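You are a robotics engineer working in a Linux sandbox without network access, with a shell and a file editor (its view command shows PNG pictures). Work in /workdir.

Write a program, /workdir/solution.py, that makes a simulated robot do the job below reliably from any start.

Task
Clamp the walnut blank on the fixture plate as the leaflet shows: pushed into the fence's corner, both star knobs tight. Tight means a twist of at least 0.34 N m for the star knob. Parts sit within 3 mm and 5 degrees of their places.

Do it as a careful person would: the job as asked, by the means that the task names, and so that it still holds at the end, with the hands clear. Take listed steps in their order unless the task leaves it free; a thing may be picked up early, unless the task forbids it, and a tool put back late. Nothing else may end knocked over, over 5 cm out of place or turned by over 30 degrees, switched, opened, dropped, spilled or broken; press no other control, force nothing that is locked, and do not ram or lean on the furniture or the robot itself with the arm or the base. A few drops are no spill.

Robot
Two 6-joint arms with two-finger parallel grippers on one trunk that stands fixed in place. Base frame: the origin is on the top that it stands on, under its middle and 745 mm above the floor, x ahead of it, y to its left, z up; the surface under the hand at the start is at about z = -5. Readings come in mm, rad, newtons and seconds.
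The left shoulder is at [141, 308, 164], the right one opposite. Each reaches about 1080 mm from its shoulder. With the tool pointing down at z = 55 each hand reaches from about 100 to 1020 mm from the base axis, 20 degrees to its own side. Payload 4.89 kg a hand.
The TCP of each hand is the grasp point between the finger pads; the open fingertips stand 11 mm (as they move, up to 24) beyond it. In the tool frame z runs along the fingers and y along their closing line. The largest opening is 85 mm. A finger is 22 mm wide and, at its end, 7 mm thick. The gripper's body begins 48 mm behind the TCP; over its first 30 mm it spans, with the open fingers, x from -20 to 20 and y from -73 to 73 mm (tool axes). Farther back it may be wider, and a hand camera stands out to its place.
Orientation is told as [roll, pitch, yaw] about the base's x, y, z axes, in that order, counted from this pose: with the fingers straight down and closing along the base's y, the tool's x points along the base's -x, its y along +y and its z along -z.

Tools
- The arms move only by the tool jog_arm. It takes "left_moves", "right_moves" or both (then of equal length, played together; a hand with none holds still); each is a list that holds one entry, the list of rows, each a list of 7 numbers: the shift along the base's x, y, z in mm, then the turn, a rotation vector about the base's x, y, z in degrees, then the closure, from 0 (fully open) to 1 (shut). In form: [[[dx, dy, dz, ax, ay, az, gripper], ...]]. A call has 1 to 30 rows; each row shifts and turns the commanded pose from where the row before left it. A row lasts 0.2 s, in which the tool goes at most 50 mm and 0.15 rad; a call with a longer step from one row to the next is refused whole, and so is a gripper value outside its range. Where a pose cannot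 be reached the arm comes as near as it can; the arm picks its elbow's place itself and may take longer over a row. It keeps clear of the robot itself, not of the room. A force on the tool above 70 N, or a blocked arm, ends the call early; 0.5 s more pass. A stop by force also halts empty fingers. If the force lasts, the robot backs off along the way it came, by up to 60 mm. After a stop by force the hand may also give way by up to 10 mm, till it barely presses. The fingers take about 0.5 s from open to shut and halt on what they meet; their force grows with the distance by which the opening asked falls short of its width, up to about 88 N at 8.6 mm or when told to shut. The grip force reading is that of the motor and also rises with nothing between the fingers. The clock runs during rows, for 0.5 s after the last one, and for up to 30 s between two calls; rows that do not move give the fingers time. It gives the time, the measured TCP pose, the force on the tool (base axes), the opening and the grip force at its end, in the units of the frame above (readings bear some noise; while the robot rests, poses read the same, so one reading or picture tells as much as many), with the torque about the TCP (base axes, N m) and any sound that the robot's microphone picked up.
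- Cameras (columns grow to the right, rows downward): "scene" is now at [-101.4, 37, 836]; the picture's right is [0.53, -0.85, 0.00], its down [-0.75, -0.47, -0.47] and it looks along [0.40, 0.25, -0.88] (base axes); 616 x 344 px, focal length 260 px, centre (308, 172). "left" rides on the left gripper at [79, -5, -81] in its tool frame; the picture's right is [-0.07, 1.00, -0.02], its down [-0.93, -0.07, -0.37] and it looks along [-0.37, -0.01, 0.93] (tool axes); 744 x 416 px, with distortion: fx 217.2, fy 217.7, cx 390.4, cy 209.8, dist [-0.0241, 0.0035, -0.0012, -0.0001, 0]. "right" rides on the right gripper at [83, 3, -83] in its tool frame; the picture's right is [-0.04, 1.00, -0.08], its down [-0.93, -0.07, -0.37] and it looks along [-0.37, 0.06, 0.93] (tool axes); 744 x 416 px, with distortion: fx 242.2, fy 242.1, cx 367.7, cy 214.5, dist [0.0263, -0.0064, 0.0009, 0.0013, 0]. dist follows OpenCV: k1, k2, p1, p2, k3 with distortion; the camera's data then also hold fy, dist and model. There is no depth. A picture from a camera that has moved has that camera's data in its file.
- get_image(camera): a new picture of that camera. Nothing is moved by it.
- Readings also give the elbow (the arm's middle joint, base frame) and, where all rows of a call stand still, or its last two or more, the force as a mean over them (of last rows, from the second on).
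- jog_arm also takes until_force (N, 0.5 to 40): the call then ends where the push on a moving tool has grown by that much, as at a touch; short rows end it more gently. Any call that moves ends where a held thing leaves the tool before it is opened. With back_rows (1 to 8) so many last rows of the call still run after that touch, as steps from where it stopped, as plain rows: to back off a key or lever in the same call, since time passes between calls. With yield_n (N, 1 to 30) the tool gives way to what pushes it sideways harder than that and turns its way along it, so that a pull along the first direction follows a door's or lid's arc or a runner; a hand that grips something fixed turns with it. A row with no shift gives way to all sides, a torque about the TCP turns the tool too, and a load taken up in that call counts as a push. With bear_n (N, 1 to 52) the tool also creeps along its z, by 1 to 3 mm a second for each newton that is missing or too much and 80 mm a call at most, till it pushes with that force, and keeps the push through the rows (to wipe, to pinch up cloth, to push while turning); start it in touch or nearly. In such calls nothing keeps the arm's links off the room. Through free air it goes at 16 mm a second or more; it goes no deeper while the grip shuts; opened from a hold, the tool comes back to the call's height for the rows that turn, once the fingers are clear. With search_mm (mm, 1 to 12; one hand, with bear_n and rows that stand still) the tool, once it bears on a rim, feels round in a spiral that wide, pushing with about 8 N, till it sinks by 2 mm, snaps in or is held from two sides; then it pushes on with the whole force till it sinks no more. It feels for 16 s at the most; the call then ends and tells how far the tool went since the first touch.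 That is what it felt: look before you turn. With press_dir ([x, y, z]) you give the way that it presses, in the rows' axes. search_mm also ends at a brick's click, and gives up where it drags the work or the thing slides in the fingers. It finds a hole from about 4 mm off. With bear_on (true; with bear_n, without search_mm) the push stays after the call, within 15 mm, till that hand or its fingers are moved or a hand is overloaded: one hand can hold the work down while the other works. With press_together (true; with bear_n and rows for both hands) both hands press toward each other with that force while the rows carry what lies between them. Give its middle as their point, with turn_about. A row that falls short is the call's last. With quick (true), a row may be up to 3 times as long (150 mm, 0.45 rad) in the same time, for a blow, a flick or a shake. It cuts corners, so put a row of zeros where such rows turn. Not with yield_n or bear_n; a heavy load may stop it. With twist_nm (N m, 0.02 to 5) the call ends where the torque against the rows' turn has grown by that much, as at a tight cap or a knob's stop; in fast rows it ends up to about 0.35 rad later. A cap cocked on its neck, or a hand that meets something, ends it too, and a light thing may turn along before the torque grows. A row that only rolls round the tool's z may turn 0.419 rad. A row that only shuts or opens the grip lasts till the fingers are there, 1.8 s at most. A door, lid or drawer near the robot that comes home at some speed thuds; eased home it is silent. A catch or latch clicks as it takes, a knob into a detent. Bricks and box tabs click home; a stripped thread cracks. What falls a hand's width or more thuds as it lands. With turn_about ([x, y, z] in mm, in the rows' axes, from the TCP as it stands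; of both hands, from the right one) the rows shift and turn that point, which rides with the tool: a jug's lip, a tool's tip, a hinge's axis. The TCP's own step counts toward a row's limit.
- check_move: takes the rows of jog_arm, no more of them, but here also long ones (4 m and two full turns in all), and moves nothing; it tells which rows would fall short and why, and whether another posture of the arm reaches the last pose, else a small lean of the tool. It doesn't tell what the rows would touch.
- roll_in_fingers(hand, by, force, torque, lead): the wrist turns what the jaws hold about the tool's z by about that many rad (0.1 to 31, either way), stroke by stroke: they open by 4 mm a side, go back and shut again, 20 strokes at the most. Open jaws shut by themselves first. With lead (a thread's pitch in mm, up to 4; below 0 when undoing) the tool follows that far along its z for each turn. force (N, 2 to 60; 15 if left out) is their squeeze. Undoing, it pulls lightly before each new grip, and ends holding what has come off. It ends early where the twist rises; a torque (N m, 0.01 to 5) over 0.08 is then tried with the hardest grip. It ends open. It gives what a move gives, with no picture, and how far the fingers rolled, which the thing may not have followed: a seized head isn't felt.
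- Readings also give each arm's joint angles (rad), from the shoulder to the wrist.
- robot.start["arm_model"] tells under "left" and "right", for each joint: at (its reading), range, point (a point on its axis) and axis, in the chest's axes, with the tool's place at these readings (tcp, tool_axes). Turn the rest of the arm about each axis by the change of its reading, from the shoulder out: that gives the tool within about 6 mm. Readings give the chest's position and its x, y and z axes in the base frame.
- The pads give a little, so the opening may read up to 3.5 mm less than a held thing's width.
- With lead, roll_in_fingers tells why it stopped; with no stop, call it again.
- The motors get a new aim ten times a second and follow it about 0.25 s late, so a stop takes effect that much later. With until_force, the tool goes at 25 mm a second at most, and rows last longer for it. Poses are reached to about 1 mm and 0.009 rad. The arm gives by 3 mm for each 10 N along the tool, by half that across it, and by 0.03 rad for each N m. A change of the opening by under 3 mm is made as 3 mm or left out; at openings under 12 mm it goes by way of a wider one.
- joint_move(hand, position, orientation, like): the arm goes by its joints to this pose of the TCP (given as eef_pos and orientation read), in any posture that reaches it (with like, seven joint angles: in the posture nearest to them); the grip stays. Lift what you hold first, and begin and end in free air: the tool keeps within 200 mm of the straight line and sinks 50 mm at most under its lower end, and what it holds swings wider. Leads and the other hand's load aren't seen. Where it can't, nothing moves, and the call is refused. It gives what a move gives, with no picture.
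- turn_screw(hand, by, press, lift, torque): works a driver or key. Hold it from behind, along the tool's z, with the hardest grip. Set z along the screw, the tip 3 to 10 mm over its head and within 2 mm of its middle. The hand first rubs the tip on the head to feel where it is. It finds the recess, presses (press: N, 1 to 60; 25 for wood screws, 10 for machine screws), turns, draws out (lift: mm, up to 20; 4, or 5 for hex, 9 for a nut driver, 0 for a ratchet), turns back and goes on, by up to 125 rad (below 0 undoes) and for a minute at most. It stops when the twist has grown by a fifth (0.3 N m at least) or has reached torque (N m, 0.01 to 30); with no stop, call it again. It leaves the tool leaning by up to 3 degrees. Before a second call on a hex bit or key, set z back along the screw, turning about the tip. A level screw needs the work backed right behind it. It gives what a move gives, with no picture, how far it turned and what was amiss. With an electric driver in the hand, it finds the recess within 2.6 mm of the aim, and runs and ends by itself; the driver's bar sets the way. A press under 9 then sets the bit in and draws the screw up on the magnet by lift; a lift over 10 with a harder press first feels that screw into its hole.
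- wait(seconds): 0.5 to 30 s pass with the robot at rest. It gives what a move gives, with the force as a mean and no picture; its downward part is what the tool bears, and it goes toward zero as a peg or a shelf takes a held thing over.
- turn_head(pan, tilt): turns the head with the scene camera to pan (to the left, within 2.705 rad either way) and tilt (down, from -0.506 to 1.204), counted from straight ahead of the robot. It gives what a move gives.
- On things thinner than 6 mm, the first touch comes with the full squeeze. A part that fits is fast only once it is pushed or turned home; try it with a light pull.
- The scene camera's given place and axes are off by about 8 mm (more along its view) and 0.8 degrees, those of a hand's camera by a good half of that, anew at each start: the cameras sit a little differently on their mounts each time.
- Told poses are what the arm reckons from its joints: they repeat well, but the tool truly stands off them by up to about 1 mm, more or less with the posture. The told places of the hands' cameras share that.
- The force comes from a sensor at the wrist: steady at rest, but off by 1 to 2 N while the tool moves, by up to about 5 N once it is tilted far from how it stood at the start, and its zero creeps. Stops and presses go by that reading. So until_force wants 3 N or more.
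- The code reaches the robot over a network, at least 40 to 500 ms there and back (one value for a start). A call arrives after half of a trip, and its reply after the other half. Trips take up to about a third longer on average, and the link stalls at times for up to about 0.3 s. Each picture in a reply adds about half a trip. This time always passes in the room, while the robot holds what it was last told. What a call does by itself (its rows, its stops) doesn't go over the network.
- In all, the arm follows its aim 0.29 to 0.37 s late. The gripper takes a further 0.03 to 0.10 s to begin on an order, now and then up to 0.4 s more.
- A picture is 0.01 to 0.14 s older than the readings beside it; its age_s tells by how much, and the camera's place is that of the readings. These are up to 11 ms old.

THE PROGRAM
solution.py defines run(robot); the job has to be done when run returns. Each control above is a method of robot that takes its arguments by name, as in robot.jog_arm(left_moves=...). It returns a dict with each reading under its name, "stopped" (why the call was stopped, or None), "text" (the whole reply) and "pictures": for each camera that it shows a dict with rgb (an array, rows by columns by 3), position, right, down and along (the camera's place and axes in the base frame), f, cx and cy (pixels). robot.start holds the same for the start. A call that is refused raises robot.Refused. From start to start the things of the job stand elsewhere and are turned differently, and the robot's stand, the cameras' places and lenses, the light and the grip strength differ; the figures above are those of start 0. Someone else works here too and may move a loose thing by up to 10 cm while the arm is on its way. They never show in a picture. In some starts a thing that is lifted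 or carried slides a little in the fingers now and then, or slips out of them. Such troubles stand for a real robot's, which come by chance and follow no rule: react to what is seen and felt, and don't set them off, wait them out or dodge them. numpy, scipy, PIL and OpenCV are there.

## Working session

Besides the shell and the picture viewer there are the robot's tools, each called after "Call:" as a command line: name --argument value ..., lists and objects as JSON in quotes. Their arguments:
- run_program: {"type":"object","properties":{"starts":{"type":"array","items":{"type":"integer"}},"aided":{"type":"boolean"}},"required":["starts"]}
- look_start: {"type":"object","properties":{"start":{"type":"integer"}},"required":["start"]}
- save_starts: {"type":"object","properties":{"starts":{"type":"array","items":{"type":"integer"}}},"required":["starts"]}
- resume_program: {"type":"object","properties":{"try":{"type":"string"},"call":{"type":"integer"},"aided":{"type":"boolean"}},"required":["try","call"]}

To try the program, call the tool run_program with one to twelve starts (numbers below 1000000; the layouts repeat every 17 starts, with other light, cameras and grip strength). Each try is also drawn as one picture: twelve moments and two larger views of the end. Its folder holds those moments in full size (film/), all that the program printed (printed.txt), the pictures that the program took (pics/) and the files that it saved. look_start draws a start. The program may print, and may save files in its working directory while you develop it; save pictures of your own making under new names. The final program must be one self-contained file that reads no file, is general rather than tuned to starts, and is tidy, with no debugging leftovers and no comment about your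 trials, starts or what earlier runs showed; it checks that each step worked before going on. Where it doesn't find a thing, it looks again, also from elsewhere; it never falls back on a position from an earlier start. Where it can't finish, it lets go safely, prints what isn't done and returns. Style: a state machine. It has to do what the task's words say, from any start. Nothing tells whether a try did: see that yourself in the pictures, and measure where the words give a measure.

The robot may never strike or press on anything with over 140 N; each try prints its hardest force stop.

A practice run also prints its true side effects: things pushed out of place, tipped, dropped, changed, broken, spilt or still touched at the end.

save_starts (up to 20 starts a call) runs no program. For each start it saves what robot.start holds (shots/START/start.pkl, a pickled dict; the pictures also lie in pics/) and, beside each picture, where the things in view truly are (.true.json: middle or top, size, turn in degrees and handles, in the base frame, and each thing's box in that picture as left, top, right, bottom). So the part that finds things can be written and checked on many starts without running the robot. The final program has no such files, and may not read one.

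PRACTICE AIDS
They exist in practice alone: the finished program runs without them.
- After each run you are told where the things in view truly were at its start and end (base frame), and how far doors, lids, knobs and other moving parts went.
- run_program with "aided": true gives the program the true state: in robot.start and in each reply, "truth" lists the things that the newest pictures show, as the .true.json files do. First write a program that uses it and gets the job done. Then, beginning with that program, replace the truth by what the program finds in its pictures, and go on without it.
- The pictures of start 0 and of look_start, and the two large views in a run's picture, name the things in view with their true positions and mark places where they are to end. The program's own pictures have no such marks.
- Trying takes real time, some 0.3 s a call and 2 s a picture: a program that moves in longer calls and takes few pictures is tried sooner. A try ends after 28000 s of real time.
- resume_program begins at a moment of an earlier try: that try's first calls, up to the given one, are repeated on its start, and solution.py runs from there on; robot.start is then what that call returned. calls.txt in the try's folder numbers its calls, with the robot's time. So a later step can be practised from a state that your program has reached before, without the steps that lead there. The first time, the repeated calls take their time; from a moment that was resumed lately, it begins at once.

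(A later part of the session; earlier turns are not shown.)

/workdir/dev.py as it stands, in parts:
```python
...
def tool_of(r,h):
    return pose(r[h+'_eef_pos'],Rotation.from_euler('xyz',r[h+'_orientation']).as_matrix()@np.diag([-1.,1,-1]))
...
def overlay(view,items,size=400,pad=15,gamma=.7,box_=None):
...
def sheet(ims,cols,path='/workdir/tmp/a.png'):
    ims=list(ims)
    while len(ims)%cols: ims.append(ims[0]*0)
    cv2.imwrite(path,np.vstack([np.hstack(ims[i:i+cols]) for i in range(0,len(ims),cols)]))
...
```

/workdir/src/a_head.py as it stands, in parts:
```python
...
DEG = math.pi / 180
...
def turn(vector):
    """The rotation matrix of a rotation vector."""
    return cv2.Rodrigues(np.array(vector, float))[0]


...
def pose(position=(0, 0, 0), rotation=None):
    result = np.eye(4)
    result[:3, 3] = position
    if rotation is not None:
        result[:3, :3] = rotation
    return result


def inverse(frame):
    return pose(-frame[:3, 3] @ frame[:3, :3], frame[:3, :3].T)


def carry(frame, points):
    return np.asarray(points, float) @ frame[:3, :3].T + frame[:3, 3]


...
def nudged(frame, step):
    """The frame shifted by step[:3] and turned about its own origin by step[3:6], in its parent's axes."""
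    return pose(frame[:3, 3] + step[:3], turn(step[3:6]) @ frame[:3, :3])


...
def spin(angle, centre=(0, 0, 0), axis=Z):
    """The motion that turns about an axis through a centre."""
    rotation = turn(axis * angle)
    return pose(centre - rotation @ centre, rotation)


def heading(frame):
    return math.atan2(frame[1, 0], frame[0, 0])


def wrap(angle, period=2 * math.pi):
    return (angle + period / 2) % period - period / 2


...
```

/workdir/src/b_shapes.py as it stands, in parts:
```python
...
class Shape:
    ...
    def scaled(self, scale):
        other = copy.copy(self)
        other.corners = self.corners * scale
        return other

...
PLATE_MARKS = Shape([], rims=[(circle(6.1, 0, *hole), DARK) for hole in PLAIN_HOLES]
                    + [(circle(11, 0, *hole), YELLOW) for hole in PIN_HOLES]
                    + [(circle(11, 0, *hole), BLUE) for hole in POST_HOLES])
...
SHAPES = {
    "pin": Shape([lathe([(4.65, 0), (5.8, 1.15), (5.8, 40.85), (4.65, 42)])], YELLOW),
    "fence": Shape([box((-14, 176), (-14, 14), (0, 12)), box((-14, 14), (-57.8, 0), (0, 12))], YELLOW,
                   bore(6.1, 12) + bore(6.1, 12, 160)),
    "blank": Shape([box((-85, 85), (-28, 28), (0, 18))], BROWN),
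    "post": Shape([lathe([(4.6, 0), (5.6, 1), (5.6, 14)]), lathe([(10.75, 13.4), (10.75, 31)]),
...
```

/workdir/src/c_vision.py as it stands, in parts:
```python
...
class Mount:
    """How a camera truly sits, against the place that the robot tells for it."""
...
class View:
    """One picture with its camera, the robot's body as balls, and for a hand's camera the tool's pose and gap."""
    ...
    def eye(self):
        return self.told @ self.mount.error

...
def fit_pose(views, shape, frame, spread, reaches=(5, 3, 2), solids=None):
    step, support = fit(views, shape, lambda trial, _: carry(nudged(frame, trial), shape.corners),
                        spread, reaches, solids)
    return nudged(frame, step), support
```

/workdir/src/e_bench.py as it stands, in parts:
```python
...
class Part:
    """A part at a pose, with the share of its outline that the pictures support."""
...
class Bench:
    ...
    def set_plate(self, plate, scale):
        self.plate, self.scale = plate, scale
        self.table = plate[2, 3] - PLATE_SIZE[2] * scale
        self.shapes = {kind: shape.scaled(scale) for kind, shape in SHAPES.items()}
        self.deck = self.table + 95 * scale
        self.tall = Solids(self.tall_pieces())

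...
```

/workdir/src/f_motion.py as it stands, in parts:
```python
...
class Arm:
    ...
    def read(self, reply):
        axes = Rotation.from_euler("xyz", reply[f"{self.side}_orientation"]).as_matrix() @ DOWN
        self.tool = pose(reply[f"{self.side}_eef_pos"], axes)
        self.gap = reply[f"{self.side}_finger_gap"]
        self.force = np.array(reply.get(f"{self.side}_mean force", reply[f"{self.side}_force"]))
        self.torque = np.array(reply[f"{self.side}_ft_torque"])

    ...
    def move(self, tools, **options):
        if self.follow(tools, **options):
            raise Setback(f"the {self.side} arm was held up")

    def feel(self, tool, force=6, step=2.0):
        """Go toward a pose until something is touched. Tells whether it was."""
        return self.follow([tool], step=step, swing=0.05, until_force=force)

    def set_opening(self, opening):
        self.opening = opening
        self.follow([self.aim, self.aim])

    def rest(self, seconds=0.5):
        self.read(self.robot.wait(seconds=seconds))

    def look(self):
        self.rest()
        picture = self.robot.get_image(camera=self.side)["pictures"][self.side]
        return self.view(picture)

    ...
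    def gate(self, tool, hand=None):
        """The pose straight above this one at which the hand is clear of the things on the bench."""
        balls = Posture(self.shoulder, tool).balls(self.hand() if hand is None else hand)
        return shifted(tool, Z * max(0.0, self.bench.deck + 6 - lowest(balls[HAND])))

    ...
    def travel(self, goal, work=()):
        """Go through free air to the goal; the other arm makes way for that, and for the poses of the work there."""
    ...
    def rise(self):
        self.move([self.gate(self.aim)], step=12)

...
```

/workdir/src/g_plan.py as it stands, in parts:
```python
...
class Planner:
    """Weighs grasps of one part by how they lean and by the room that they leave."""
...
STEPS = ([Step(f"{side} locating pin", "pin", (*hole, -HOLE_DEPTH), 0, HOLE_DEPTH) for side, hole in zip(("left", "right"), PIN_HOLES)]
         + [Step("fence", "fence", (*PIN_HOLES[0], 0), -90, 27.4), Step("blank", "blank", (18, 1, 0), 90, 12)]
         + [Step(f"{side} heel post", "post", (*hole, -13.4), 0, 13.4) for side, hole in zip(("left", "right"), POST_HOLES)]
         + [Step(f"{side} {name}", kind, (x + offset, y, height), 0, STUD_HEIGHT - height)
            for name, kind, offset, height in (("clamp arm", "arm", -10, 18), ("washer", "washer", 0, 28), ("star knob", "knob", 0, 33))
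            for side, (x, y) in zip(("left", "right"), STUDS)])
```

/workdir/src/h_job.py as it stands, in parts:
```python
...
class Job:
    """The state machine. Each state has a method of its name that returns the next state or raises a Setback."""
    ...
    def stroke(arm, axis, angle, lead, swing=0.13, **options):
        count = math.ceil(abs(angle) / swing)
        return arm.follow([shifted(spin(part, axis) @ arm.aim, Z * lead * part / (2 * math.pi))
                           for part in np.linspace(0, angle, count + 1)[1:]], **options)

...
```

```bash
cd /workdir; cat runs/016_start0/trace.txt | cut -c1-170
```

```text
[0] -- FIND_PLATE left locating pin
[0] -- CALIBRATE left locating pin
[28] calibrated left 216 7 [-3.76  2.67 -0.4  -0.35 -0.41 -0.27] [366.11 407.37  13.21] 0.9244
[58] calibrated right 80 7 [ 1.93  1.33 -0.45  0.68  0.3  -0.05] [366.32 407.42  13.3 ] 0.9244
[58] -- SURVEY left locating pin
[76] survey 18 0.99 rack 0.62 block 0.83 blank 0.81 fence 0.80 knob 0.84 knob 0.82 arm 0.91 arm 0.78 post 0.90 post 0.82 pin 0.91 pin 0.89 washer 0.80 washer 0.77
[76] -- CHOOSE left locating pin
[76] grasp left 0.2 0 [499.03  63.35  14.14]
[76] -- APPROACH left locating pin
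[79] sight pin 0.82 [-0.45  0.34  0.    0.    0.    0.  ]
[79] -- PICK left locating pin
[82] sight pin 0.86 [ 0.08 -0.16  0.    0.    0.    0.  ]
[83] closed 0.48 [-0.26  0.28 -0.41 -0.1  -0.2   0.02] [ 0.08 -0.17 -0.39]
[84] grip 0.48
[84] -- PLACE left locating pin
[85] grip 0.48
[88] grip 0.48
[88] held 0.59 [-0.12 -0.17  0.    0.    0.   -0.  ]
[88] slid 0.57 [-0.99 -0.11  0.78  0.    1.72 -0.  ]
[88] plate 0.97 [-0.31  0.05  0.08  0.    0.   -0.01]
[89] above [ 0.19  0.09 18.2  -0.01  0.1   0.03]
[90] lower False [ 0.39  0.09 -0.5  -0.01  0.1   0.03] [-0.9 -0.5  4.7]
[92] -- CHECK left locating pin
[94] plate 0.97 [-0.07 -0.06 -0.05  0.   -0.   -0.01]
[94] check 0.72 [-0.32 -0.28 -0.    0.    0.    0.  ]
[94] -- CHOOSE right locating pin
[94] grasp left 0.3 0 [484.14 181.2   14.14]
[94] -- APPROACH right locating pin
[97] sight pin 0.77 [-0.73  0.04  0.    0.    0.    0.  ]
[97] -- PICK right locating pin
[100] sight pin 0.81 [0.13 0.04 0.   0.   0.   0.  ]
[101] closed 0.08 [-0.05 -0.08 -1.01 -0.21 -0.12  0.06] [0.13 0.04 0.45]
[102] grip 0.08
[102] -- PLACE right locating pin
[103] grip 0.08
[106] grip 0.08
[106] held 0.64 [-0.27 -0.06  0.    0.    0.    0.  ]
[106] slid 0.64 [-0.09 -0.08 -0.28  0.    0.14  0.  ]
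[106] plate 0.97 [-0.2   0.13 -0.12  0.   -0.   -0.03]
[107] above [ 0.25  0.26 18.07  0.05  0.   -0.15]
[108] lower False [ 0.45  0.46 -0.33  0.05  0.   -0.15] [-0.4  0.6  3.4]
[110] -- CHECK right locating pin
[112] plate 0.98 [-0.03  0.11 -0.06  0.    0.   -0.01]
[112] check 0.7 [-0.22  0.3   0.    0.    0.    0.  ]
[112] -- CHOOSE fence
[112] grasp left 2.3 0 [498.31 605.51   0.27]
[112] -- APPROACH fence
[115] sight fence 0.97 [-0.34 -0.35  0.    0.    0.    0.01]
[115] -- PICK fence
[118] sight fence 0.97 [-0.08 -0.06  0.    0.    0.   -0.01]
[119] closed -0.28 [0.07 0.4  0.35 0.08 0.27 0.18] [-0.19 -0.27  0.49]
[120] grip -0.28
[120] -- PLACE fence
[121] grip -0.28
[124] grip -0.28
[124] held 0.97 [-0.35  0.02  0.    0.    0.    0.22]
[124] slid 0.97 [-0.39  0.01  0.08  0.    0.07  0.22]
[124] plate 0.75 [-0.09  0.12 -0.2   0.   -0.   -0.02]
[125] above [-0.55 -0.43 28.93  0.02 -0.17  0.02]
[126] lower True [-0.05 -0.13  0.03  0.22  0.26 -0.03] [-0.8  0.   0. ]
[128] -- CHECK fence
[130] plate 0.74 [-0.1   0.   -0.02  0.   -0.   -0.  ]
[130] check 0.94 [ 0.3  -0.31 -0.    0.    0.    0.06]
[130] -- CHOOSE blank
[130] grasp left 2.4 0 [401.   697.79   3.04]
[130] -- APPROACH blank
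[133] sight blank 0.91 [-0.17 -0.49  0.    0.    0.   -0.02]
[133] -- PICK blank
[136] sight blank 0.93 [-0.19 -0.09  0.    0.    0.   -0.04]
[137] closed -0.17 [ 0.16  0.29  0.26 -0.23  0.03  0.12] [-0.58  0.07  0.64]
[138] grip -0.17
[138] -- PLACE blank
[139] grip -0.17
[142] grip -0.17
[142] held 0.68 [-0.   -0.32  0.    0.    0.    0.14]
[142] slid 0.68 [-0.03 -0.25  0.23  0.    0.05  0.11]
[142] plate 0.63 [-0.1   0.07 -0.03  0.    0.    0.01]
[143] above [ 0.67  0.13 15.24  0.04  0.24 -0.04]
[144] lower True [ 0.47 -0.17 -0.16  0.05  0.   -0.03] [-0.9 -0.6  0.3]
[145] slide True [ 3.89 -0.15 -0.16] [-1.5 -0.1 -0.5]
[146] slide True [ 3.69  4.52 -0.06] [-0.3 -1.8 -0.6]
[147] slide True [ 4.07  4.19 -0.06] [-1.4 -0.2 -0.2]
[149] -- CHECK blank
[151] plate 0.74 [-0.09  0.11 -0.17 -0.   -0.    0.04]
[151] check 0.56 [ 0.37 -0.94  0.    0.    0.   -0.08]
[151] -- CHOOSE left heel post
[151] grasp left 1.8 0 [489.1  252.51  14.97]
[151] -- APPROACH left heel post
[154] sight post 0.75 [-0.36 -0.12  0.    0.    0.    0.  ]
[154] -- PICK left heel post
[157] sight post 0.86 [-0.39  0.04  0.    0.    0.    0.  ]
[158] closed 0.53 [ 0.64  0.06  0.55 -0.28  0.07 -0.06] [-0.3   0.3   0.09]
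[159] grip 0.53
[159] -- PLACE left heel post
[160] grip 0.53
[163] grip 0.53
[163] held 0.65 [ 0.07 -0.02  0.    0.    0.   -0.  ]
[163] slid 0.84 [-3.3   0.24  3.67  0.    1.94  0.  ]
[163] plate 0.94 [ 0.06  0.14 -0.04  0.    0.   -0.  ]
[164] above [ 0.29 -0.47 16.16 -0.27  0.08 -0.11]
[165] lower True [ 0.39  0.23  9.06 -0.27  0.08 -0.11] [-0.8 -0.5  0.4]
[167] SEARCHED [ 2.89  1.23 -2.84  0.07 -0.05  0.41] [-0.7 -0.4  0. ]
[169] -- CHECK left heel post
[171] plate 0.94 [-0.14  0.   -0.04  0.    0.   -0.01]
[171] check 0.86 [-0.08  0.08  0.    0.    0.    0.  ]
[171] -- CHOOSE right heel post
[171] grasp left 2.5 8 [46.25 90.84 14.97]
[171] -- APPROACH right heel post
[175] sight post 0.74 [-0.16  0.1   0.    0.    0.    0.  ]
[175] -- PICK right heel post
[178] sight post 0.78 [0.24 0.19 0.   0.   0.   0.  ]
[179] closed 0.13 [-0.22 -0.67  0.14 -0.24 -0.18  0.15] [-0.29 -0.15  0.56]
[180] grip 0.13
[180] -- PLACE right heel post
[181] grip 0.13
[184] grip 0.13
[184] held 0.69 [ 0.26 -0.18  0.    0.    0.    0.  ]
[184] slid 0.82 [-4.34  0.14  4.46  0.   -0.39  0.  ]
[184] plate 0.9 [-0.02  0.16 -0.    0.   -0.   -0.01]
[185] above [ 0.14 -0.02 16.64  0.05  0.01 -0.18]
[186] lower True [ 0.84 -0.02  7.34  0.05  0.01  0.11] [ 0.3 -0.2  0.4]
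[188] SEARCHED [ 2.74 -0.42 -2.96 -0.14 -0.88  0.11] [-0.2 -0.2 -0.8]
[190] -- CHECK right heel post
[192] plate 0.88 [ 0.17  0.33 -0.09  0.    0.   -0.01]
[192] check 0.84 [0.14 0.04 0.   0.   0.   0.  ]
[192] -- CHOOSE left clamp arm
[192] grasp left 0.6 0 [431.34 203.15  -0.65]
[192] -- APPROACH left clamp arm
[195] sight arm 0.93 [-0.38 -0.45  0.    0.    0.   -0.18]
[195] -- PICK left clamp arm
[198] sight arm 0.93 [0.05 0.42 0.   0.   0.   0.02]
[199] closed -0.0 [ 0.25  0.32  1.03 -0.02 -0.2   0.06] [-0.3  -0.01  0.05]
[200] grip -0.0
[200] -- PLACE left clamp arm
[201] grip -0.0
[204] grip -0.0
[204] held 0.89 [-0.66  0.1   0.    0.    0.   -0.01]
[204] slid 0.89 [-0.43  0.07 -0.35  0.    0.01  0.  ]
[204] plate 0.96 [ 0.24  0.08  0.01 -0.    0.    0.  ]
[205] above [ 0.61  0.08 25.32  0.16 -0.02 -0.06]
[206] lower True [ 0.51  0.18  2.32  0.08 -0.41 -0.12] [-0.1  0.   0.5]
[208] SEARCHED [ 0.31 -0.02  1.22 -0.18 -0.53  0.34] [-0.1  0.3  1.3]
[210] -- CHECK left clamp arm
[212] plate 0.93 [-0.01  0.17  0.03 -0.    0.    0.04]
[212] check 0.89 [ 0.04  0.24  0.    0.   -0.    0.36]
[212] -- CHOOSE right clamp arm
[212] grasp right 0.7 0 [430.86 112.14  -0.65]
[212] -- APPROACH right clamp arm
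[215] sight arm 0.95 [-0.4  -0.02  0.    0.    0.    0.27]
[215] -- PICK right clamp arm
[218] sight arm 0.95 [ 0.14  0.11  0.    0.    0.   -0.19]
[219] closed -0.0 [ 0.28 -0.17  1.33  0.16  0.37  0.32] [-0.65  1.11  0.59]
[220] grip -0.0
[220] -- PLACE right clamp arm
[222] grip -0.0
[225] grip -0.0
[225] held 0.92 [ 0.   -0.03  0.    0.    0.   -0.22]
[225] slid 0.91 [-0.35 -0.06  0.4   0.   -0.03 -0.2 ]
[225] plate 0.89 [ 0.53  0.39 -0.27 -0.   -0.    0.02]
[226] above [-0.4  -0.53 25.3  -0.09  0.15  0.09]
[227] lower False [ 0.   -0.43  0.2   0.19 -0.15  0.1 ] [-0.7  0.1  4.4]
[229] -- CHECK right clamp arm
[231] plate 0.85 [0.25 0.24 0.05 0.   0.   0.03]
[231] check 0.88 [-0.04 -0.16 -0.    0.   -0.    0.26]
[231] -- CHOOSE left washer
[231] grasp left 3.1 0 [526.34 413.33   5.03]
[231] -- APPROACH left washer
[235] sight washer 0.78 [-0.32 -0.27  0.    0.    0.    0.  ]
[235] -- PICK left washer
[238] sight washer 0.91 [-0.01  0.41  0.    0.    0.    0.  ]
[239] closed -0.19 [ 0.3  -0.17  0.04 -0.19 -0.08  0.2 ] [ 0.   -0.16  0.06]
[240] grip -0.19
[240] -- PLACE left washer
[241] grip -0.19
[244] grip -0.19
[244] held 0.88 [-0.13 -0.39  0.    0.    0.   -0.  ]
[244] slid 0.88 [-0.57 -0.38  0.57  0.    0.45 -0.  ]
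[244] plate 0.94 [ 0.06 -0.02  0.03  0.   -0.    0.03]
[245] above [ 0.05 -0.15 16.35  0.01  0.36  0.08]
[246] lower True [ 0.35 -0.05  0.15  0.22 -0.03  0.07] [ 0.  -0.2  0.6]
[248] -- CHECK left washer
[250] plate 0.93 [-0.13  0.04 -0.15  0.   -0.    0.02]
[250] check 0.68 [0.57 0.2  0.   0.   0.   0.  ]
[250] -- CHOOSE right washer
[250] grasp right 3.1 0 [509.49 335.25   5.03]
[250] -- APPROACH right washer
[253] sight washer 0.82 [-0.4   0.05  0.    0.    0.    0.  ]
[253] -- PICK right washer
[256] sight washer 0.91 [ 0.37 -0.1   0.    0.    0.    0.  ]
[257] closed -0.19 [-0.75  0.5   0.74 -0.22  0.05 -0.12] [-0.39  1.01  0.9 ]
[258] grip -0.19
[258] -- PLACE right washer
[260] grip -0.19
[263] grip -0.19
[263] held 0.88 [-0.16 -0.32  0.    0.    0.   -0.  ]
[263] slid 0.89 [ 0.22 -0.29 -0.55  0.    0.45  0.  ]
[263] plate 0.93 [ 0.05 -0.03  0.11 -0.    0.    0.  ]
[264] above [ 0.3   0.38 16.17  0.05  0.   -0.3 ]
[265] lower False [ 0.5   0.18 -0.23  0.05  0.   -0.3 ] [-1.3 -0.2  4.5]
[267] -- CHECK right washer
[269] plate 0.96 [ 0.08 -0.21  0.14  0.   -0.    0.01]
[269] check 0.6 [ 0.76  0.11 -0.    0.    0.    0.  ]
[269] -- CHOOSE left star knob
[269] grasp left 1.3 0 [330.19  49.74   6.19]
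[269] -- APPROACH left star knob
[273] sight knob 0.92 [-0.09  0.15  0.    0.    0.    0.13]
[273] -- PICK left star knob
[276] sight knob 0.95 [-0.22  0.09  0.    0.    0.    0.24]
[277] closed -0.07 [ 0.38  0.32  1.02 -0.32 -0.26 -0.02] [-0.14 -0.03  0.66]
[278] grip -0.07
[278] -- PLACE left star knob
[279] grip -0.07
[282] grip -0.07
[282] held 0.82 [ 0.04 -0.04  0.    0.    0.    0.06]
[282] slid 0.87 [ 0.73 -0.13 -0.69  0.    0.34  0.04]
[282] plate 0.86 [ 0.05  0.04 -0.02 -0.    0.    0.01]
[283] above [ 0.53 -0.29  5.59 -0.05 -0.32  0.01]
[284] lower True [-0.37  0.21 -0.51  0.06  0.16  0.12] [ 6.   5.1 -7. ]
[288] pull True -1.8120400794120002 [-0.5  0.   0. ]
[290] -- CHECK left star knob
[292] plate 0.76 [-0.01 -0.06 -0.1  -0.   -0.   -0.  ]
[292] check 0.72 [-1.   -0.17  0.    0.   -0.    1.93]
[292] -- RUN_DOWN right star knob
[292] turning left 7 0
[298] stroke False -252 -0.07 [-0.7  0.   0. ] [-0.02 -0.08  0.04] 4.3076430744714855
[304] stroke False -252 -0.07 [ 0.2  0.  -0.2] [0.04 0.03 0.04] 3.43248896195788
[310] stroke False -252 -0.07 [ 0.2  0.2 -4.3] [0.01 0.02 0.05] 2.557336043957811
[316] stroke False -252 -0.07 [ 1.   0.4 -4. ] [ 0.04 -0.04  0.  ] 1.6827792064985019
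[322] stroke False -252 -0.07 [-0.2 -0.1  0.5] [0.02 0.04 0.05] 0.8086206815662678
[328] stroke False -252 -0.07 [ 0.8  0.2 -4.1] [ 0.07 -0.06  0.01] -0.065537646059596
[333] stroke True -118 -0.07 [ 1.9  0.7 -0.7] [ 0.03  0.26 -0.16] -0.9402929526645352
[335] -- CHOOSE right star knob
[335] grasp right 3.0 16 [194.5  362.54   6.19]
[335] -- APPROACH right star knob
[339] sight knob 0.9 [0.15 0.32 0.   0.   0.   0.16]
[339] -- PICK right star knob
[342] sight knob 0.82 [ 0.38 -0.15  0.    0.    0.    0.53]
[343] closed -0.07 [-0.27  0.01  1.33 -0.01 -0.01 -0.26] [-0.01  0.61 -0.28]
[344] grip -0.07
[344] -- PLACE right star knob
[345] grip -0.07
[348] grip -0.07
[348] held 0.9 [ 0.41 -0.12  0.    0.    0.    0.08]
[348] slid 0.9 [ 2.14 -0.03 -1.97  0.    0.74  0.12]
[348] plate 0.93 [ 0.33  0.27  0.05 -0.    0.    0.08]
[349] above [-0.06 -0.27  5.81  0.18  0.06 -0.17]
[350] lower True [ 0.24  0.03 -0.39 -0.26 -0.28 -0.22] [-0.6  0.4 -0.1]
[354] pull True -1.1907285100330824 [-1.6  0.8 -0.3]
[356] -- CHECK right star knob
[358] plate 0.76 [-0.05  0.59 -0.07 -0.    0.    0.07]
[358] check 0.79 [-0.53  0.08  0.   -0.    0.   -0.27]
[358] -- RUN_DOWN 
[358] turning right 7 0
[364] stroke False -252 -0.07 [ 2.4  1.2 -0.9] [0.19 0.1  0.07] 5.100932518291003
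[370] stroke False -252 -0.07 [ 2.7  3.8 -0.7] [-0.11 -0.05  0.07] 4.226773604816067
[376] stroke False -252 -0.07 [-1.   7.2 -0.4] [ 0.03 -0.08  0.07] 3.3520188436108214
[382] stroke False -252 -0.07 [ 1.6  7.1 -0.8] [-0.16 -0.03  0.04] 2.4778603617010404
[388] stroke False -252 -0.07 [ 0.2  5.4 -0.4] [ 0.11 -0.11  0.06] 1.6027071183744823
[394] stroke False -251 -0.07 [ 1.4  6.7 -0.3] [0.01 0.38 0.09] 0.7279525284342796
[399] stroke True -119 -0.07 [-0.9  1.  -0.9] [-0.07 -0.15 -0.15] -0.14502638126350575
[401] -- CHOOSE 
[401] -- TIGHTEN 
[401] -- PARK 
[403] cpu 35
```

View /workdir/runs/016_start0/film.png

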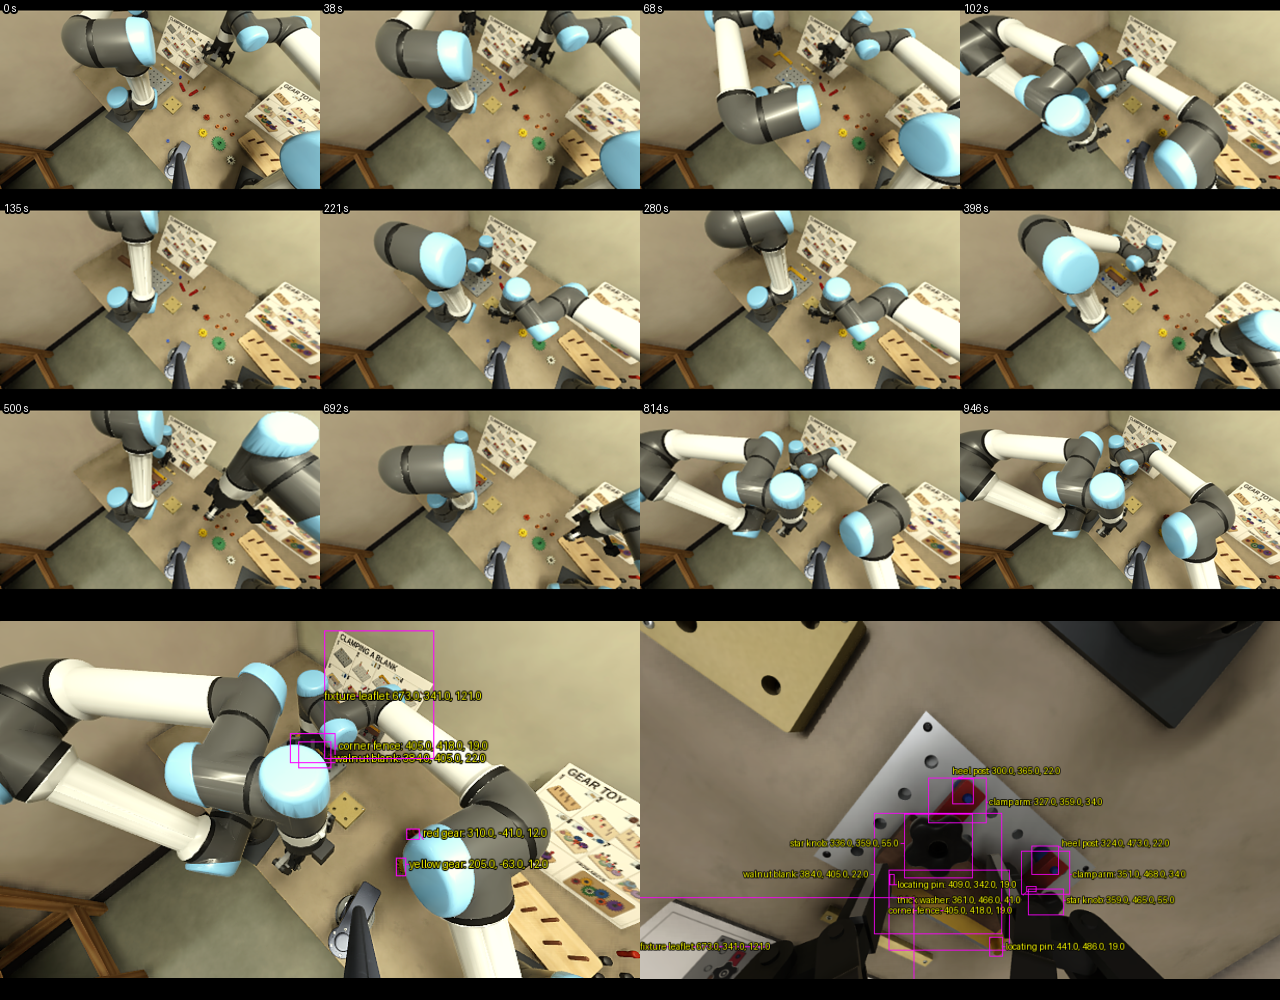

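```bash
cd /workdir
grep -E "SETBACK|SEARCHED|look_f|calibrated|survey|pull|stroke True|check" runs/016_start14/trace.txt | cut -c1-170
```

```text
[28] calibrated left 214 7 [ 1.11 -3.11  3.21  0.29 -0.42 -0.08] [394.5  383.65  14.42] 0.9694
[61] calibrated right 91 7 [-1.69 -1.11 -3.69 -0.14  0.05  0.04] [394.63 384.09  14.49] 0.9694
[80] survey 18 0.91 rack 0.72 block 0.80 blank 0.96 fence 0.83 knob 0.91 knob 0.85 arm 0.89 arm 0.88 post 0.88 post 0.85 pin 0.91 pin 0.87 washer 0.79 washer 0.74
[99] check 0.68 [-0.51  0.18  0.    0.    0.    0.  ]
[117] check 0.7 [-0.19  0.08  0.    0.    0.    0.  ]
[135] check 0.95 [-0.36 -0.05  0.    0.    0.    0.3 ]
[157] check 0.39 [-0.17 -1.11 -0.    0.    0.   -0.02]
[174] SEARCHED [ 3.8   0.58 -1.49  0.19 -0.07  0.02] [-0.3 -1.3  3.4]
[178] check 0.86 [-0.07 -0.02 -0.    0.    0.    0.  ]
[196] check 0.84 [ 0.2  -0.15 -0.    0.    0.    0.  ]
[214] check 0.91 [ 0.61 -0.31 -0.   -0.    0.   -0.01]
[234] check 0.88 [ 0.28 -0.05 -0.   -0.    0.   -0.21]
[253] check 0.69 [0.11 0.4  0.   0.   0.   0.  ]
[272] check 0.74 [-0.11 -0.31 -0.    0.    0.    0.  ]
[290] pull True 0.9866238932312683 [-0.4 -0.3 -0.5]
[294] check 0.75 [ 0.54 -0.14  0.    0.   -0.   -0.74]
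[353] stroke True -17 -0.01 [4.7 1.4 0.4] [-0.07  0.42 -0.14] -0.447038800191887
[373] pull True 0.25422331663693853 [ 0.1  0.6 -0.2]
[377] check 0.75 [ 1.25 -0.12  0.    0.   -0.   -0.9 ]
[436] stroke True -14 -0.01 [  7.9  -0.2 -10.6] [ 0.17  0.73 -0.17] -1.2422907434807762
```

```bash
cd /workdir && cat > tmp/exp.py <<'E'
def run(robot):
    st=dict(robot.start);st['pictures']={h:robot.get_image(camera=h)['pictures'][h] for h in('left','right')}
    st.setdefault('arm_model',{h:{'point':[(60,y,0)]} for h,y in(('left',420),('right',-420))});st.setdefault('chest position',(0,0,164))
    robot.start=st;j=Job(robot);b=j.bench;L,R=j.arms
    b.set_plate(pose((366.11,407.37,13.21),turn(Z*-12.29*DEG)),.9244)
    L.mount.error=nudged(np.eye(4),np.array([-3.76,2.67,-.4,-.35/57,-.41/57,-.27/57]));L.mount.calibrated=True
    for step,mode in zip(STEPS[-2:],'AB'):
        seat=step.seat(b.plate,b.scale);k=Part('knob',b.shapes['knob'],seat);P=Planner(b,k)
        hold=P.hold(seat,0,0,0);t=seat@spin(170*DEG)@hold;L.opening=60
        L.travel(L.gate(t),[t]);v=L.look()
        f,s=max((fit_pose([v],k.shape,seat@spin(a*DEG),[1,1,0,0,0,.2]) for a in range(0,72,12)),key=itemgetter(1))
        yaw=heading(f)+90*DEG;yaw=140*DEG+wrap(yaw-140*DEG,72*DEG);trace('knob',s,f[:3,3]-seat[:3,3],yaw/DEG)
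        t=pose(seat[:3,3],turn(Z*yaw))@pose((0,-1.6,0))@hold
        L.move([L.gate(t)]);L.feel(t,step=4);L.set_opening(46.7-(4 if mode=='A' else 6));trace('gap',L.gap,L.force,L.torque)
        ax=seat[:3,3];h0=L.tool
        def rd(n=4):
            T=[L.torque[2]]
            for _ in range(n):L.rest();T.append(L.torque[2])
            return np.array(T)
        if mode=='A':
            for i in range(14):
                stp=j.stroke(L,ax,-20*DEG,1.25);txt=[l for l in robot.log[-1][2]['text'].split('\n') if not l.startswith(('clock','left','right','chest','head'))]
                trace(i,stp,round(heading(L.tool@inverse(h0))/DEG),L.gap,rd(),L.force,txt)
        else:
            for tw in(.3,.4,.5,.6,.7,.8):
                h0=L.tool;stp=j.stroke(L,ax,-50*DEG,1.25,swing=.03,twist_nm=tw)
                trace(tw,stp,round(heading(L.tool@inverse(h0))/DEG),L.gap,rd(2),L.force,robot.log[-3][2]['stopped'])
                L.set_opening(56);L.set_opening(40.7)
        L.set_opening(60);L.rise();v=L.look()
        g,s=max((fit_pose([v],k.shape,seat@spin(a*DEG),[1,1,0,0,0,.2]) for a in range(0,72,12)),key=itemgetter(1))
        trace('slip',wrap(heading(g)-heading(f)-heading(L.tool@inverse(t)),72*DEG)/DEG)
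E
./build tmp/exp.py
```

```text
(no output)
```

Call:
resume_program --try "016_start0" --call 401

```text
start 0: the program crashed; ended at 1054 s after 82 calls; force stops 0; side effects: none; picture: runs/017_start0/film.png
truly, at the start (base frame, mm): corner fence middle [498.0, 606.0, 0.0], turned -106.0 degrees; walnut blank middle [401.0, 698.0, 3.0], turned 83.0 degrees; locating pin middle [484.0, 181.0, 14.0], turned 125.0 degrees; heel post middle [46.0, 91.0, 15.0], turned 105.0 degrees; clamp arm middle [431.0, 203.0, -1.0], turned -38.0 degrees; thick washer middle [526.0, 414.0, 5.0], turned 168.0 degrees; locating pin middle [499.0, 64.0, 14.0], turned 31.0 degrees; heel post middle [489.0, 253.0, 15.0], turned -160.0 degrees; clamp arm middle [431.0, 112.0, -1.0], turned 66.0 degrees; thick washer middle [509.0, 336.0, 5.0], turned 168.0 degrees; star knob middle [328.0, 50.0, 6.0], turned 145.0 degrees; fixture leaflet middle [673.0, 341.0, 121.0], turned -102.0 degrees; red gear middle [310.0, -41.0, 12.0], turned 148.0 degrees; short spacer middle [371.0, -121.0, -2.0], turned 153.0 degrees; short spacer middle [404.0, -155.0, -2.0], turned -149.0 degrees; tall spacer middle [289.0, -121.0, 5.0], turned -164.0 degrees
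truly, at the end (base frame, mm): corner fence middle [405.0, 418.0, 19.0], turned -102.0 degrees; walnut blank middle [383.0, 405.0, 21.0], turned 78.0 degrees; locating pin middle [409.0, 342.0, 19.0], turned 148.0 degrees; heel post middle [300.0, 365.0, 22.0], turned -145.0 degrees; clamp arm middle [351.0, 468.0, 34.0], turned -103.0 degrees; thick washer middle [360.0, 466.0, 41.0], turned 75.0 degrees; locating pin middle [441.0, 486.0, 19.0], turned 93.0 degrees; heel post middle [324.0, 474.0, 22.0], turned -125.0 degrees; clamp arm middle [327.0, 359.0, 34.0], turned -102.0 degrees; thick washer middle [337.0, 358.0, 41.0], turned 79.0 degrees; star knob middle [360.0, 467.0, 55.0], turned 112.0 degrees; star knob middle [336.0, 359.0, 55.0], turned 103.0 degrees; fixture leaflet middle [673.0, 341.0, 121.0], turned -102.0 degrees; red gear middle [310.0, -41.0, 12.0], turned 148.0 degrees; tall spacer middle [289.0, -121.0, 5.0], turned -164.0 degrees; yellow gear middle [205.0, -63.0, 12.0], turned -143.0 degrees
Traceback (most recent call last):
  File "solution.py", line 1749, in run
    try:_run(tap)
        ~~~~^^^^^
  File "solution.py", line 1726, in run
    L.set_opening(60);L.rise();v=L.look()
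                      ~~~~~~^^
  File "solution.py", line 1095, in rise
    self.move([self.gate(self.aim)], step=12)
    ~~~~~~~~~^^^^^^^^^^^^^^^^^^^^^^^^^^^^^^^^
  File "solution.py", line 971, in move
    raise Setback(f"the {self.side} arm was held up")
<run_path>.Setback: the left arm was held up
```

```bash
cd /workdir && cat $(ls -d runs/* | tail -1)/trace.txt
```

```text
[7] knob 0.9238095238095239 [-0.1   0.13  0.  ] 105.24286053911955
[10] gap 47.2 [-1.18 -0.28  0.74] [ 0.22 -0.3  -0.05]
[15] 0 False -19 47.2 [0.34 0.29 0.07 0.04 0.14] [-0.62  2.87  1.03] []
[20] 1 False -39 47.2 [0.23 0.3  0.29 0.35 0.49] [-1.42  3.29  0.79] []
[25] 2 False -59 47.2 [ 0.47  0.86  0.37  0.59 -0.19] [-3.18  2.59  0.59] []
[30] 3 False -78 47.2 [ 1.25  0.97 -0.11  0.04  0.02] [-3.79  4.01 -0.94] []
[35] 4 False -97 47.6 [ 1.32  1.32  0.55 -0.03  0.14] [-8.16  5.25 -0.27] []
[40] 5 False -118 48.0 [1.46 0.55 0.58 0.66 0.55] [-9.85  8.62  0.13] []
[45] 6 False -138 47.6 [1.23 0.6  0.74 0.56 0.37] [-7.46 13.35 -1.13] []
[50] 7 False -158 48.0 [1.44 0.72 0.46 0.32 0.16] [ 2.71  1.08 -0.51] []
[55] 8 False -178 47.6 [ 1.19  0.71  0.26 -0.02  0.02] [-3.39 -5.31 -0.71] []
[60] 9 False 163 48.0 [ 1.5   1.09  0.46 -0.41 -0.45] [-2.59 -0.57 -2.67] []
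[65] 10 False 142 47.6 [ 1.16  0.65 -0.57  0.54 -0.21] [ 4.66 -0.12 -0.52] []
[70] 11 False 123 47.6 [ 1.8   0.29  1.08 -0.17  0.35] [-13.88 -13.04   1.69] []
[75] 12 True 116 47.6 [1.89 0.7  0.45 0.39 0.37] [-24.7  -10.12   2.59] []
[80] 13 True 114 46.4 [0.65 0.64 0.56 0.53 0.53] [-26.39  -6.72   0.44] []
[82] cpu 0
```

```bash
cd /workdir && wc -l src/*.py | tail -1 && python3 - <<'E'
p='tmp/exp.py';s=open(p).read()
a=s.index("            for i in range(14):");b=s.index("        else:\n            for tw")
s=s[:a]+'''            for i in range(6):
                T=[];F=[]
                for _ in range(5):j.stroke(L,ax,-3*DEG,1.25);T.append(L.torque[2]);F.append(L.torque[0])
                trace(i,round(heading(L.tool@inverse(h0))/DEG),L.gap,np.array(T),np.array(F),L.force)
'''+s[b:]
s=s.replace("(4 if mode=='A' else 6)","2").replace("L.set_opening(40.7)","L.set_opening(43.7);trace('grip',L.torque)").replace("(.3,.4,.5,.6,.7,.8)","(.2,.3,.4,.4,.5,.5,.6,.6,.7,.8)")
open(p,'w').write(s)
E
./build tmp/exp.py
```

```text
 1697 total
```

Call:
resume_program --try "016_start0" --call 401

```text
start 0: the program ran to its end; ended at 1094 s after 104 calls; force stops 0; side effects: none; picture: runs/018_start0/film.png
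truly, at the start (base frame, mm): corner fence middle [498.0, 606.0, 0.0], turned -106.0 degrees; walnut blank middle [401.0, 698.0, 3.0], turned 83.0 degrees; locating pin middle [484.0, 181.0, 14.0], turned 125.0 degrees; heel post middle [46.0, 91.0, 15.0], turned 105.0 degrees; clamp arm middle [431.0, 203.0, -1.0], turned -38.0 degrees; thick washer middle [526.0, 414.0, 5.0], turned 168.0 degrees; locating pin middle [499.0, 64.0, 14.0], turned 31.0 degrees; heel post middle [489.0, 253.0, 15.0], turned -160.0 degrees; clamp arm middle [431.0, 112.0, -1.0], turned 66.0 degrees; thick washer middle [509.0, 336.0, 5.0], turned 168.0 degrees; star knob middle [328.0, 50.0, 6.0], turned 145.0 degrees; fixture leaflet middle [673.0, 341.0, 121.0], turned -102.0 degrees; red gear middle [310.0, -41.0, 12.0], turned 148.0 degrees; short spacer middle [371.0, -121.0, -2.0], turned 153.0 degrees; short spacer middle [404.0, -155.0, -2.0], turned -149.0 degrees; tall spacer middle [289.0, -121.0, 5.0], turned -164.0 degrees
truly, at the end (base frame, mm): corner fence middle [405.0, 418.0, 19.0], turned -102.0 degrees; walnut blank middle [383.0, 405.0, 21.0], turned 78.0 degrees; locating pin middle [409.0, 342.0, 19.0], turned 148.0 degrees; heel post middle [300.0, 365.0, 22.0], turned -145.0 degrees; clamp arm middle [351.0, 468.0, 34.0], turned -102.0 degrees; thick washer middle [360.0, 466.0, 41.0], turned 76.0 degrees; locating pin middle [441.0, 486.0, 19.0], turned 93.0 degrees; heel post middle [324.0, 474.0, 22.0], turned -125.0 degrees; clamp arm middle [327.0, 360.0, 34.0], turned -102.0 degrees; star knob middle [359.0, 466.0, 55.0], turned 154.0 degrees; star knob middle [337.0, 358.0, 55.0], turned 52.0 degrees; fixture leaflet middle [673.0, 341.0,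 121.0], turned -102.0 degrees; red gear middle [310.0, -41.0, 12.0], turned 148.0 degrees; tall spacer middle [289.0, -121.0, 5.0], turned -164.0 degrees; yellow gear middle [205.0, -63.0, 12.0], turned -143.0 degrees; tall spacer middle [303.0, -165.0, 5.0], turned 168.0 degrees
```

```bash
cd /workdir && cat $(ls -d runs/* | tail -1)/trace.txt
```

```text
[7] knob 0.9241706161137441 [-0.27  0.11  0.  ] 106.18873532711054
[10] gap 47.2 [-0.07 -0.22  0.23] [0.03 0.06 0.01]
[15] 0 -14 47.2 [0.21 0.23 0.28 0.3  0.32] [ 0.03 -0.05  0.03  0.04  0.  ] [-2.6  2.6  0.3]
[20] 1 -29 47.2 [0.32 0.39 0.42 0.45 0.49] [-0.01  0.01 -0.09  0.    0.02] [-2.3  2.   0.5]
[25] 2 -44 47.2 [0.49 0.55 0.59 0.64 0.65] [ 0.05 -0.04 -0.05  0.   -0.04] [-1.4  2.4  0.4]
[30] 3 -58 47.2 [0.67 0.74 0.72 0.83 0.84] [ 0.08 -0.07  0.17  0.27  0.14] [-2.6  2.6  0.4]
[35] 4 -73 47.6 [0.85 0.93 0.85 0.92 0.97] [0.12 0.26 0.29 0.17 0.2 ] [-5.7  1.1  0.9]
[40] 5 -88 48.0 [0.94 1.01 1.04 1.05 1.02] [0.23 0.06 0.1  0.07 0.24] [-7.7  3.9 -0.1]
[44] slip 10.73344269214047
[47] knob 0.8846153846153846 [-0.28  0.01  0.  ] 121.5844721975617
[50] gap 47.2 [-1.9  -1.    0.81] [-0.01  0.02  0.05]
[53] 0.2 True -3 47.2 [-0.06 -0.03 -0.01] [-0.14  0.33  0.45] stopped in row 3 (left hand): the torque grew by the amount asked; the commanded pose is now the measured one
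[55] grip [ 0.05 -0.06  0.01]
[58] 0.3 True -12 47.2 [-0.24 -0.09 -0.06] [ 0.    0.26 -0.35] stopped in row 10 (left hand): the torque grew by the amount asked; the commanded pose is now the measured one
[60] grip [ 0.17 -0.05 -0.02]
[63] 0.4 True -10 47.2 [-0.2  -0.12 -0.08] [ 0.06  0.43 -0.12] stopped in row 8 (left hand): the torque grew by the amount asked; the commanded pose is now the measured one
[65] grip [-0.05  0.57  0.04]
[68] 0.4 True -1 47.2 [-0.12 -0.17 -0.1 ] [0.14 0.11 0.26] stopped in row 3 (left hand): the torque grew by the amount asked; the commanded pose is now the measured one
[70] grip [-0.01  0.03  0.05]
[73] 0.5 True -10 47.2 [-0.07  0.04  0.04] [0.19 0.32 0.73] stopped in row 8 (left hand): the torque grew by the amount asked; the commanded pose is now the measured one
[75] grip [-0.17  0.41  0.09]
[78] 0.5 True -1 47.2 [-0.41  0.   -0.11] [0.33 0.29 0.23] stopped in row 3 (left hand): the torque grew by the amount asked; the commanded pose is now the measured one
[80] grip [ 0.1   0.29 -0.04]
[83] 0.6 True -12 47.2 [-0.35 -0.09  0.11] [ 0.36 -0.24  0.15] stopped in row 9 (left hand): the torque grew by the amount asked; the commanded pose is now the measured one
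[85] grip [ 0.12  0.4  -0.11]
[88] 0.6 True -2 47.2 [-0.19 -0.08  0.12] [-0.35  0.12  0.34] stopped in row 3 (left hand): the torque grew by the amount asked; the commanded pose is now the measured one
[90] grip [0.22 0.07 0.06]
[93] 0.7 True -1 47.2 [-0.29 -0.19 -0.13] [-0.19 -0.05  0.03] stopped in row 3 (left hand): the torque grew by the amount asked; the commanded pose is now the measured one
[95] grip [ 0.03 -0.52  0.1 ]
[98] 0.8 True -4 47.2 [-0.11  0.    0.18] [-0.32 -0.15  0.22] stopped in row 4 (left hand): the torque grew by the amount asked; the commanded pose is now the measured one
[100] grip [ 0.3   0.6  -0.08]
[104] slip 0.5694255702559868
[104] cpu 1
```

```bash
cd /workdir
cat >> dev.py <<'E'
import re,os
def views_of(run):
    log=pickle.load(open(run+'/tap.pkl','rb'));M={h:Mount() for h in('left','right','scene')};tr=open(run+'/trace.txt').read();first=None
    for m in re.finditer(r'calibrated (\w+) \d+ \d+ \[(.*?)\] \[(.*?)\] ([\d.]+)',tr):
        M[m[1]].error=nudged(np.eye(4),np.array(m[2].split(),float)/(1,1,1,57,57,57));M[m[1]].calibrated=True;first=first or m
    files=sorted(f for f in glob.glob(run+'/pics/*.png') if int(os.path.basename(f).split('_')[0])>0);files.sort(key=lambda f:int(os.path.basename(f).split('_')[0]))
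    files=files[len(files)-sum(n=='get_image' for n,_,_ in log):];V={};last=None
    for i,(n,k,o) in enumerate(log):
        if 'left_eef_pos' in o:last=o
        if n=='get_image':
            h=k['camera'];f=files.pop(0);V[i]=View(dict(o['pictures'][h],rgb=cv2.imread(f)[:,:,::-1]),M[h],tool_of(last,h),last[h+'_finger_gap']);V[i].file=f;V[i].hand=h
    v=next(iter(V.values()));sc=float(first[4]);P=next(filter(None,map(find_plate,V.values())))[0]
    P=fit_pose(list(V.values())[:7],PLATE_MARKS.scaled(sc),pose(np.array(first[3].split(),float),turn(Z*heading(P))),[0,0,0,0,0,.05])[0]
    return V,P,sc,log
def calls(run,pat):
    return [int(m[1]) for m in re.finditer(r'\[(\d+)\] '+pat,open(run+'/trace.txt').read())]
def trace(*a):print(*a)
E
cat > tmp/t.py <<'E'
from dev import *
ims=[]
for run in('runs/016_start0','runs/016_start14'):
    V,P,sc,log=views_of(run);tb=P[2,3]-20*sc;H=calls(run,'held')
    for k in('pin','post','blank'):
        S=calls(run,'sight '+k);sh=SHAPES[k].scaled(sc)
        a,b=S[:2];t=V[b].tool
        f=pose((*carry(t,(0,0,20))[:2],tb),turn(Z*heading(t)));f,s=fit_pose([V[a],V[b]],sh,f,[3,3,0,0,0,.05*(k=='blank')])
        h=V[min(c for c in H if c>b)];g=h.tool@inverse(t)@f
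        ims+=[overlay(V[b],[(sh,carry(f,sh.corners))],330),overlay(h,[(sh,carry(fit_pose([h],sh,g,[1,1,0,0,0,.01],(3,2))[0],sh.corners))],330)]
        c=V[min(c for c in calls(run,'check') if c>b)];st=[s for s in STEPS if s.kind==k][0]
        ims.append(overlay(c,[(sh,carry(fit_pose([c],sh,st.seat(P,sc),[1,1,0,0,0,.01],(3,2))[0],sh.corners))],330))
sheet(ims,6)
E
./py tmp/t.py
```

```text
(no output)
```

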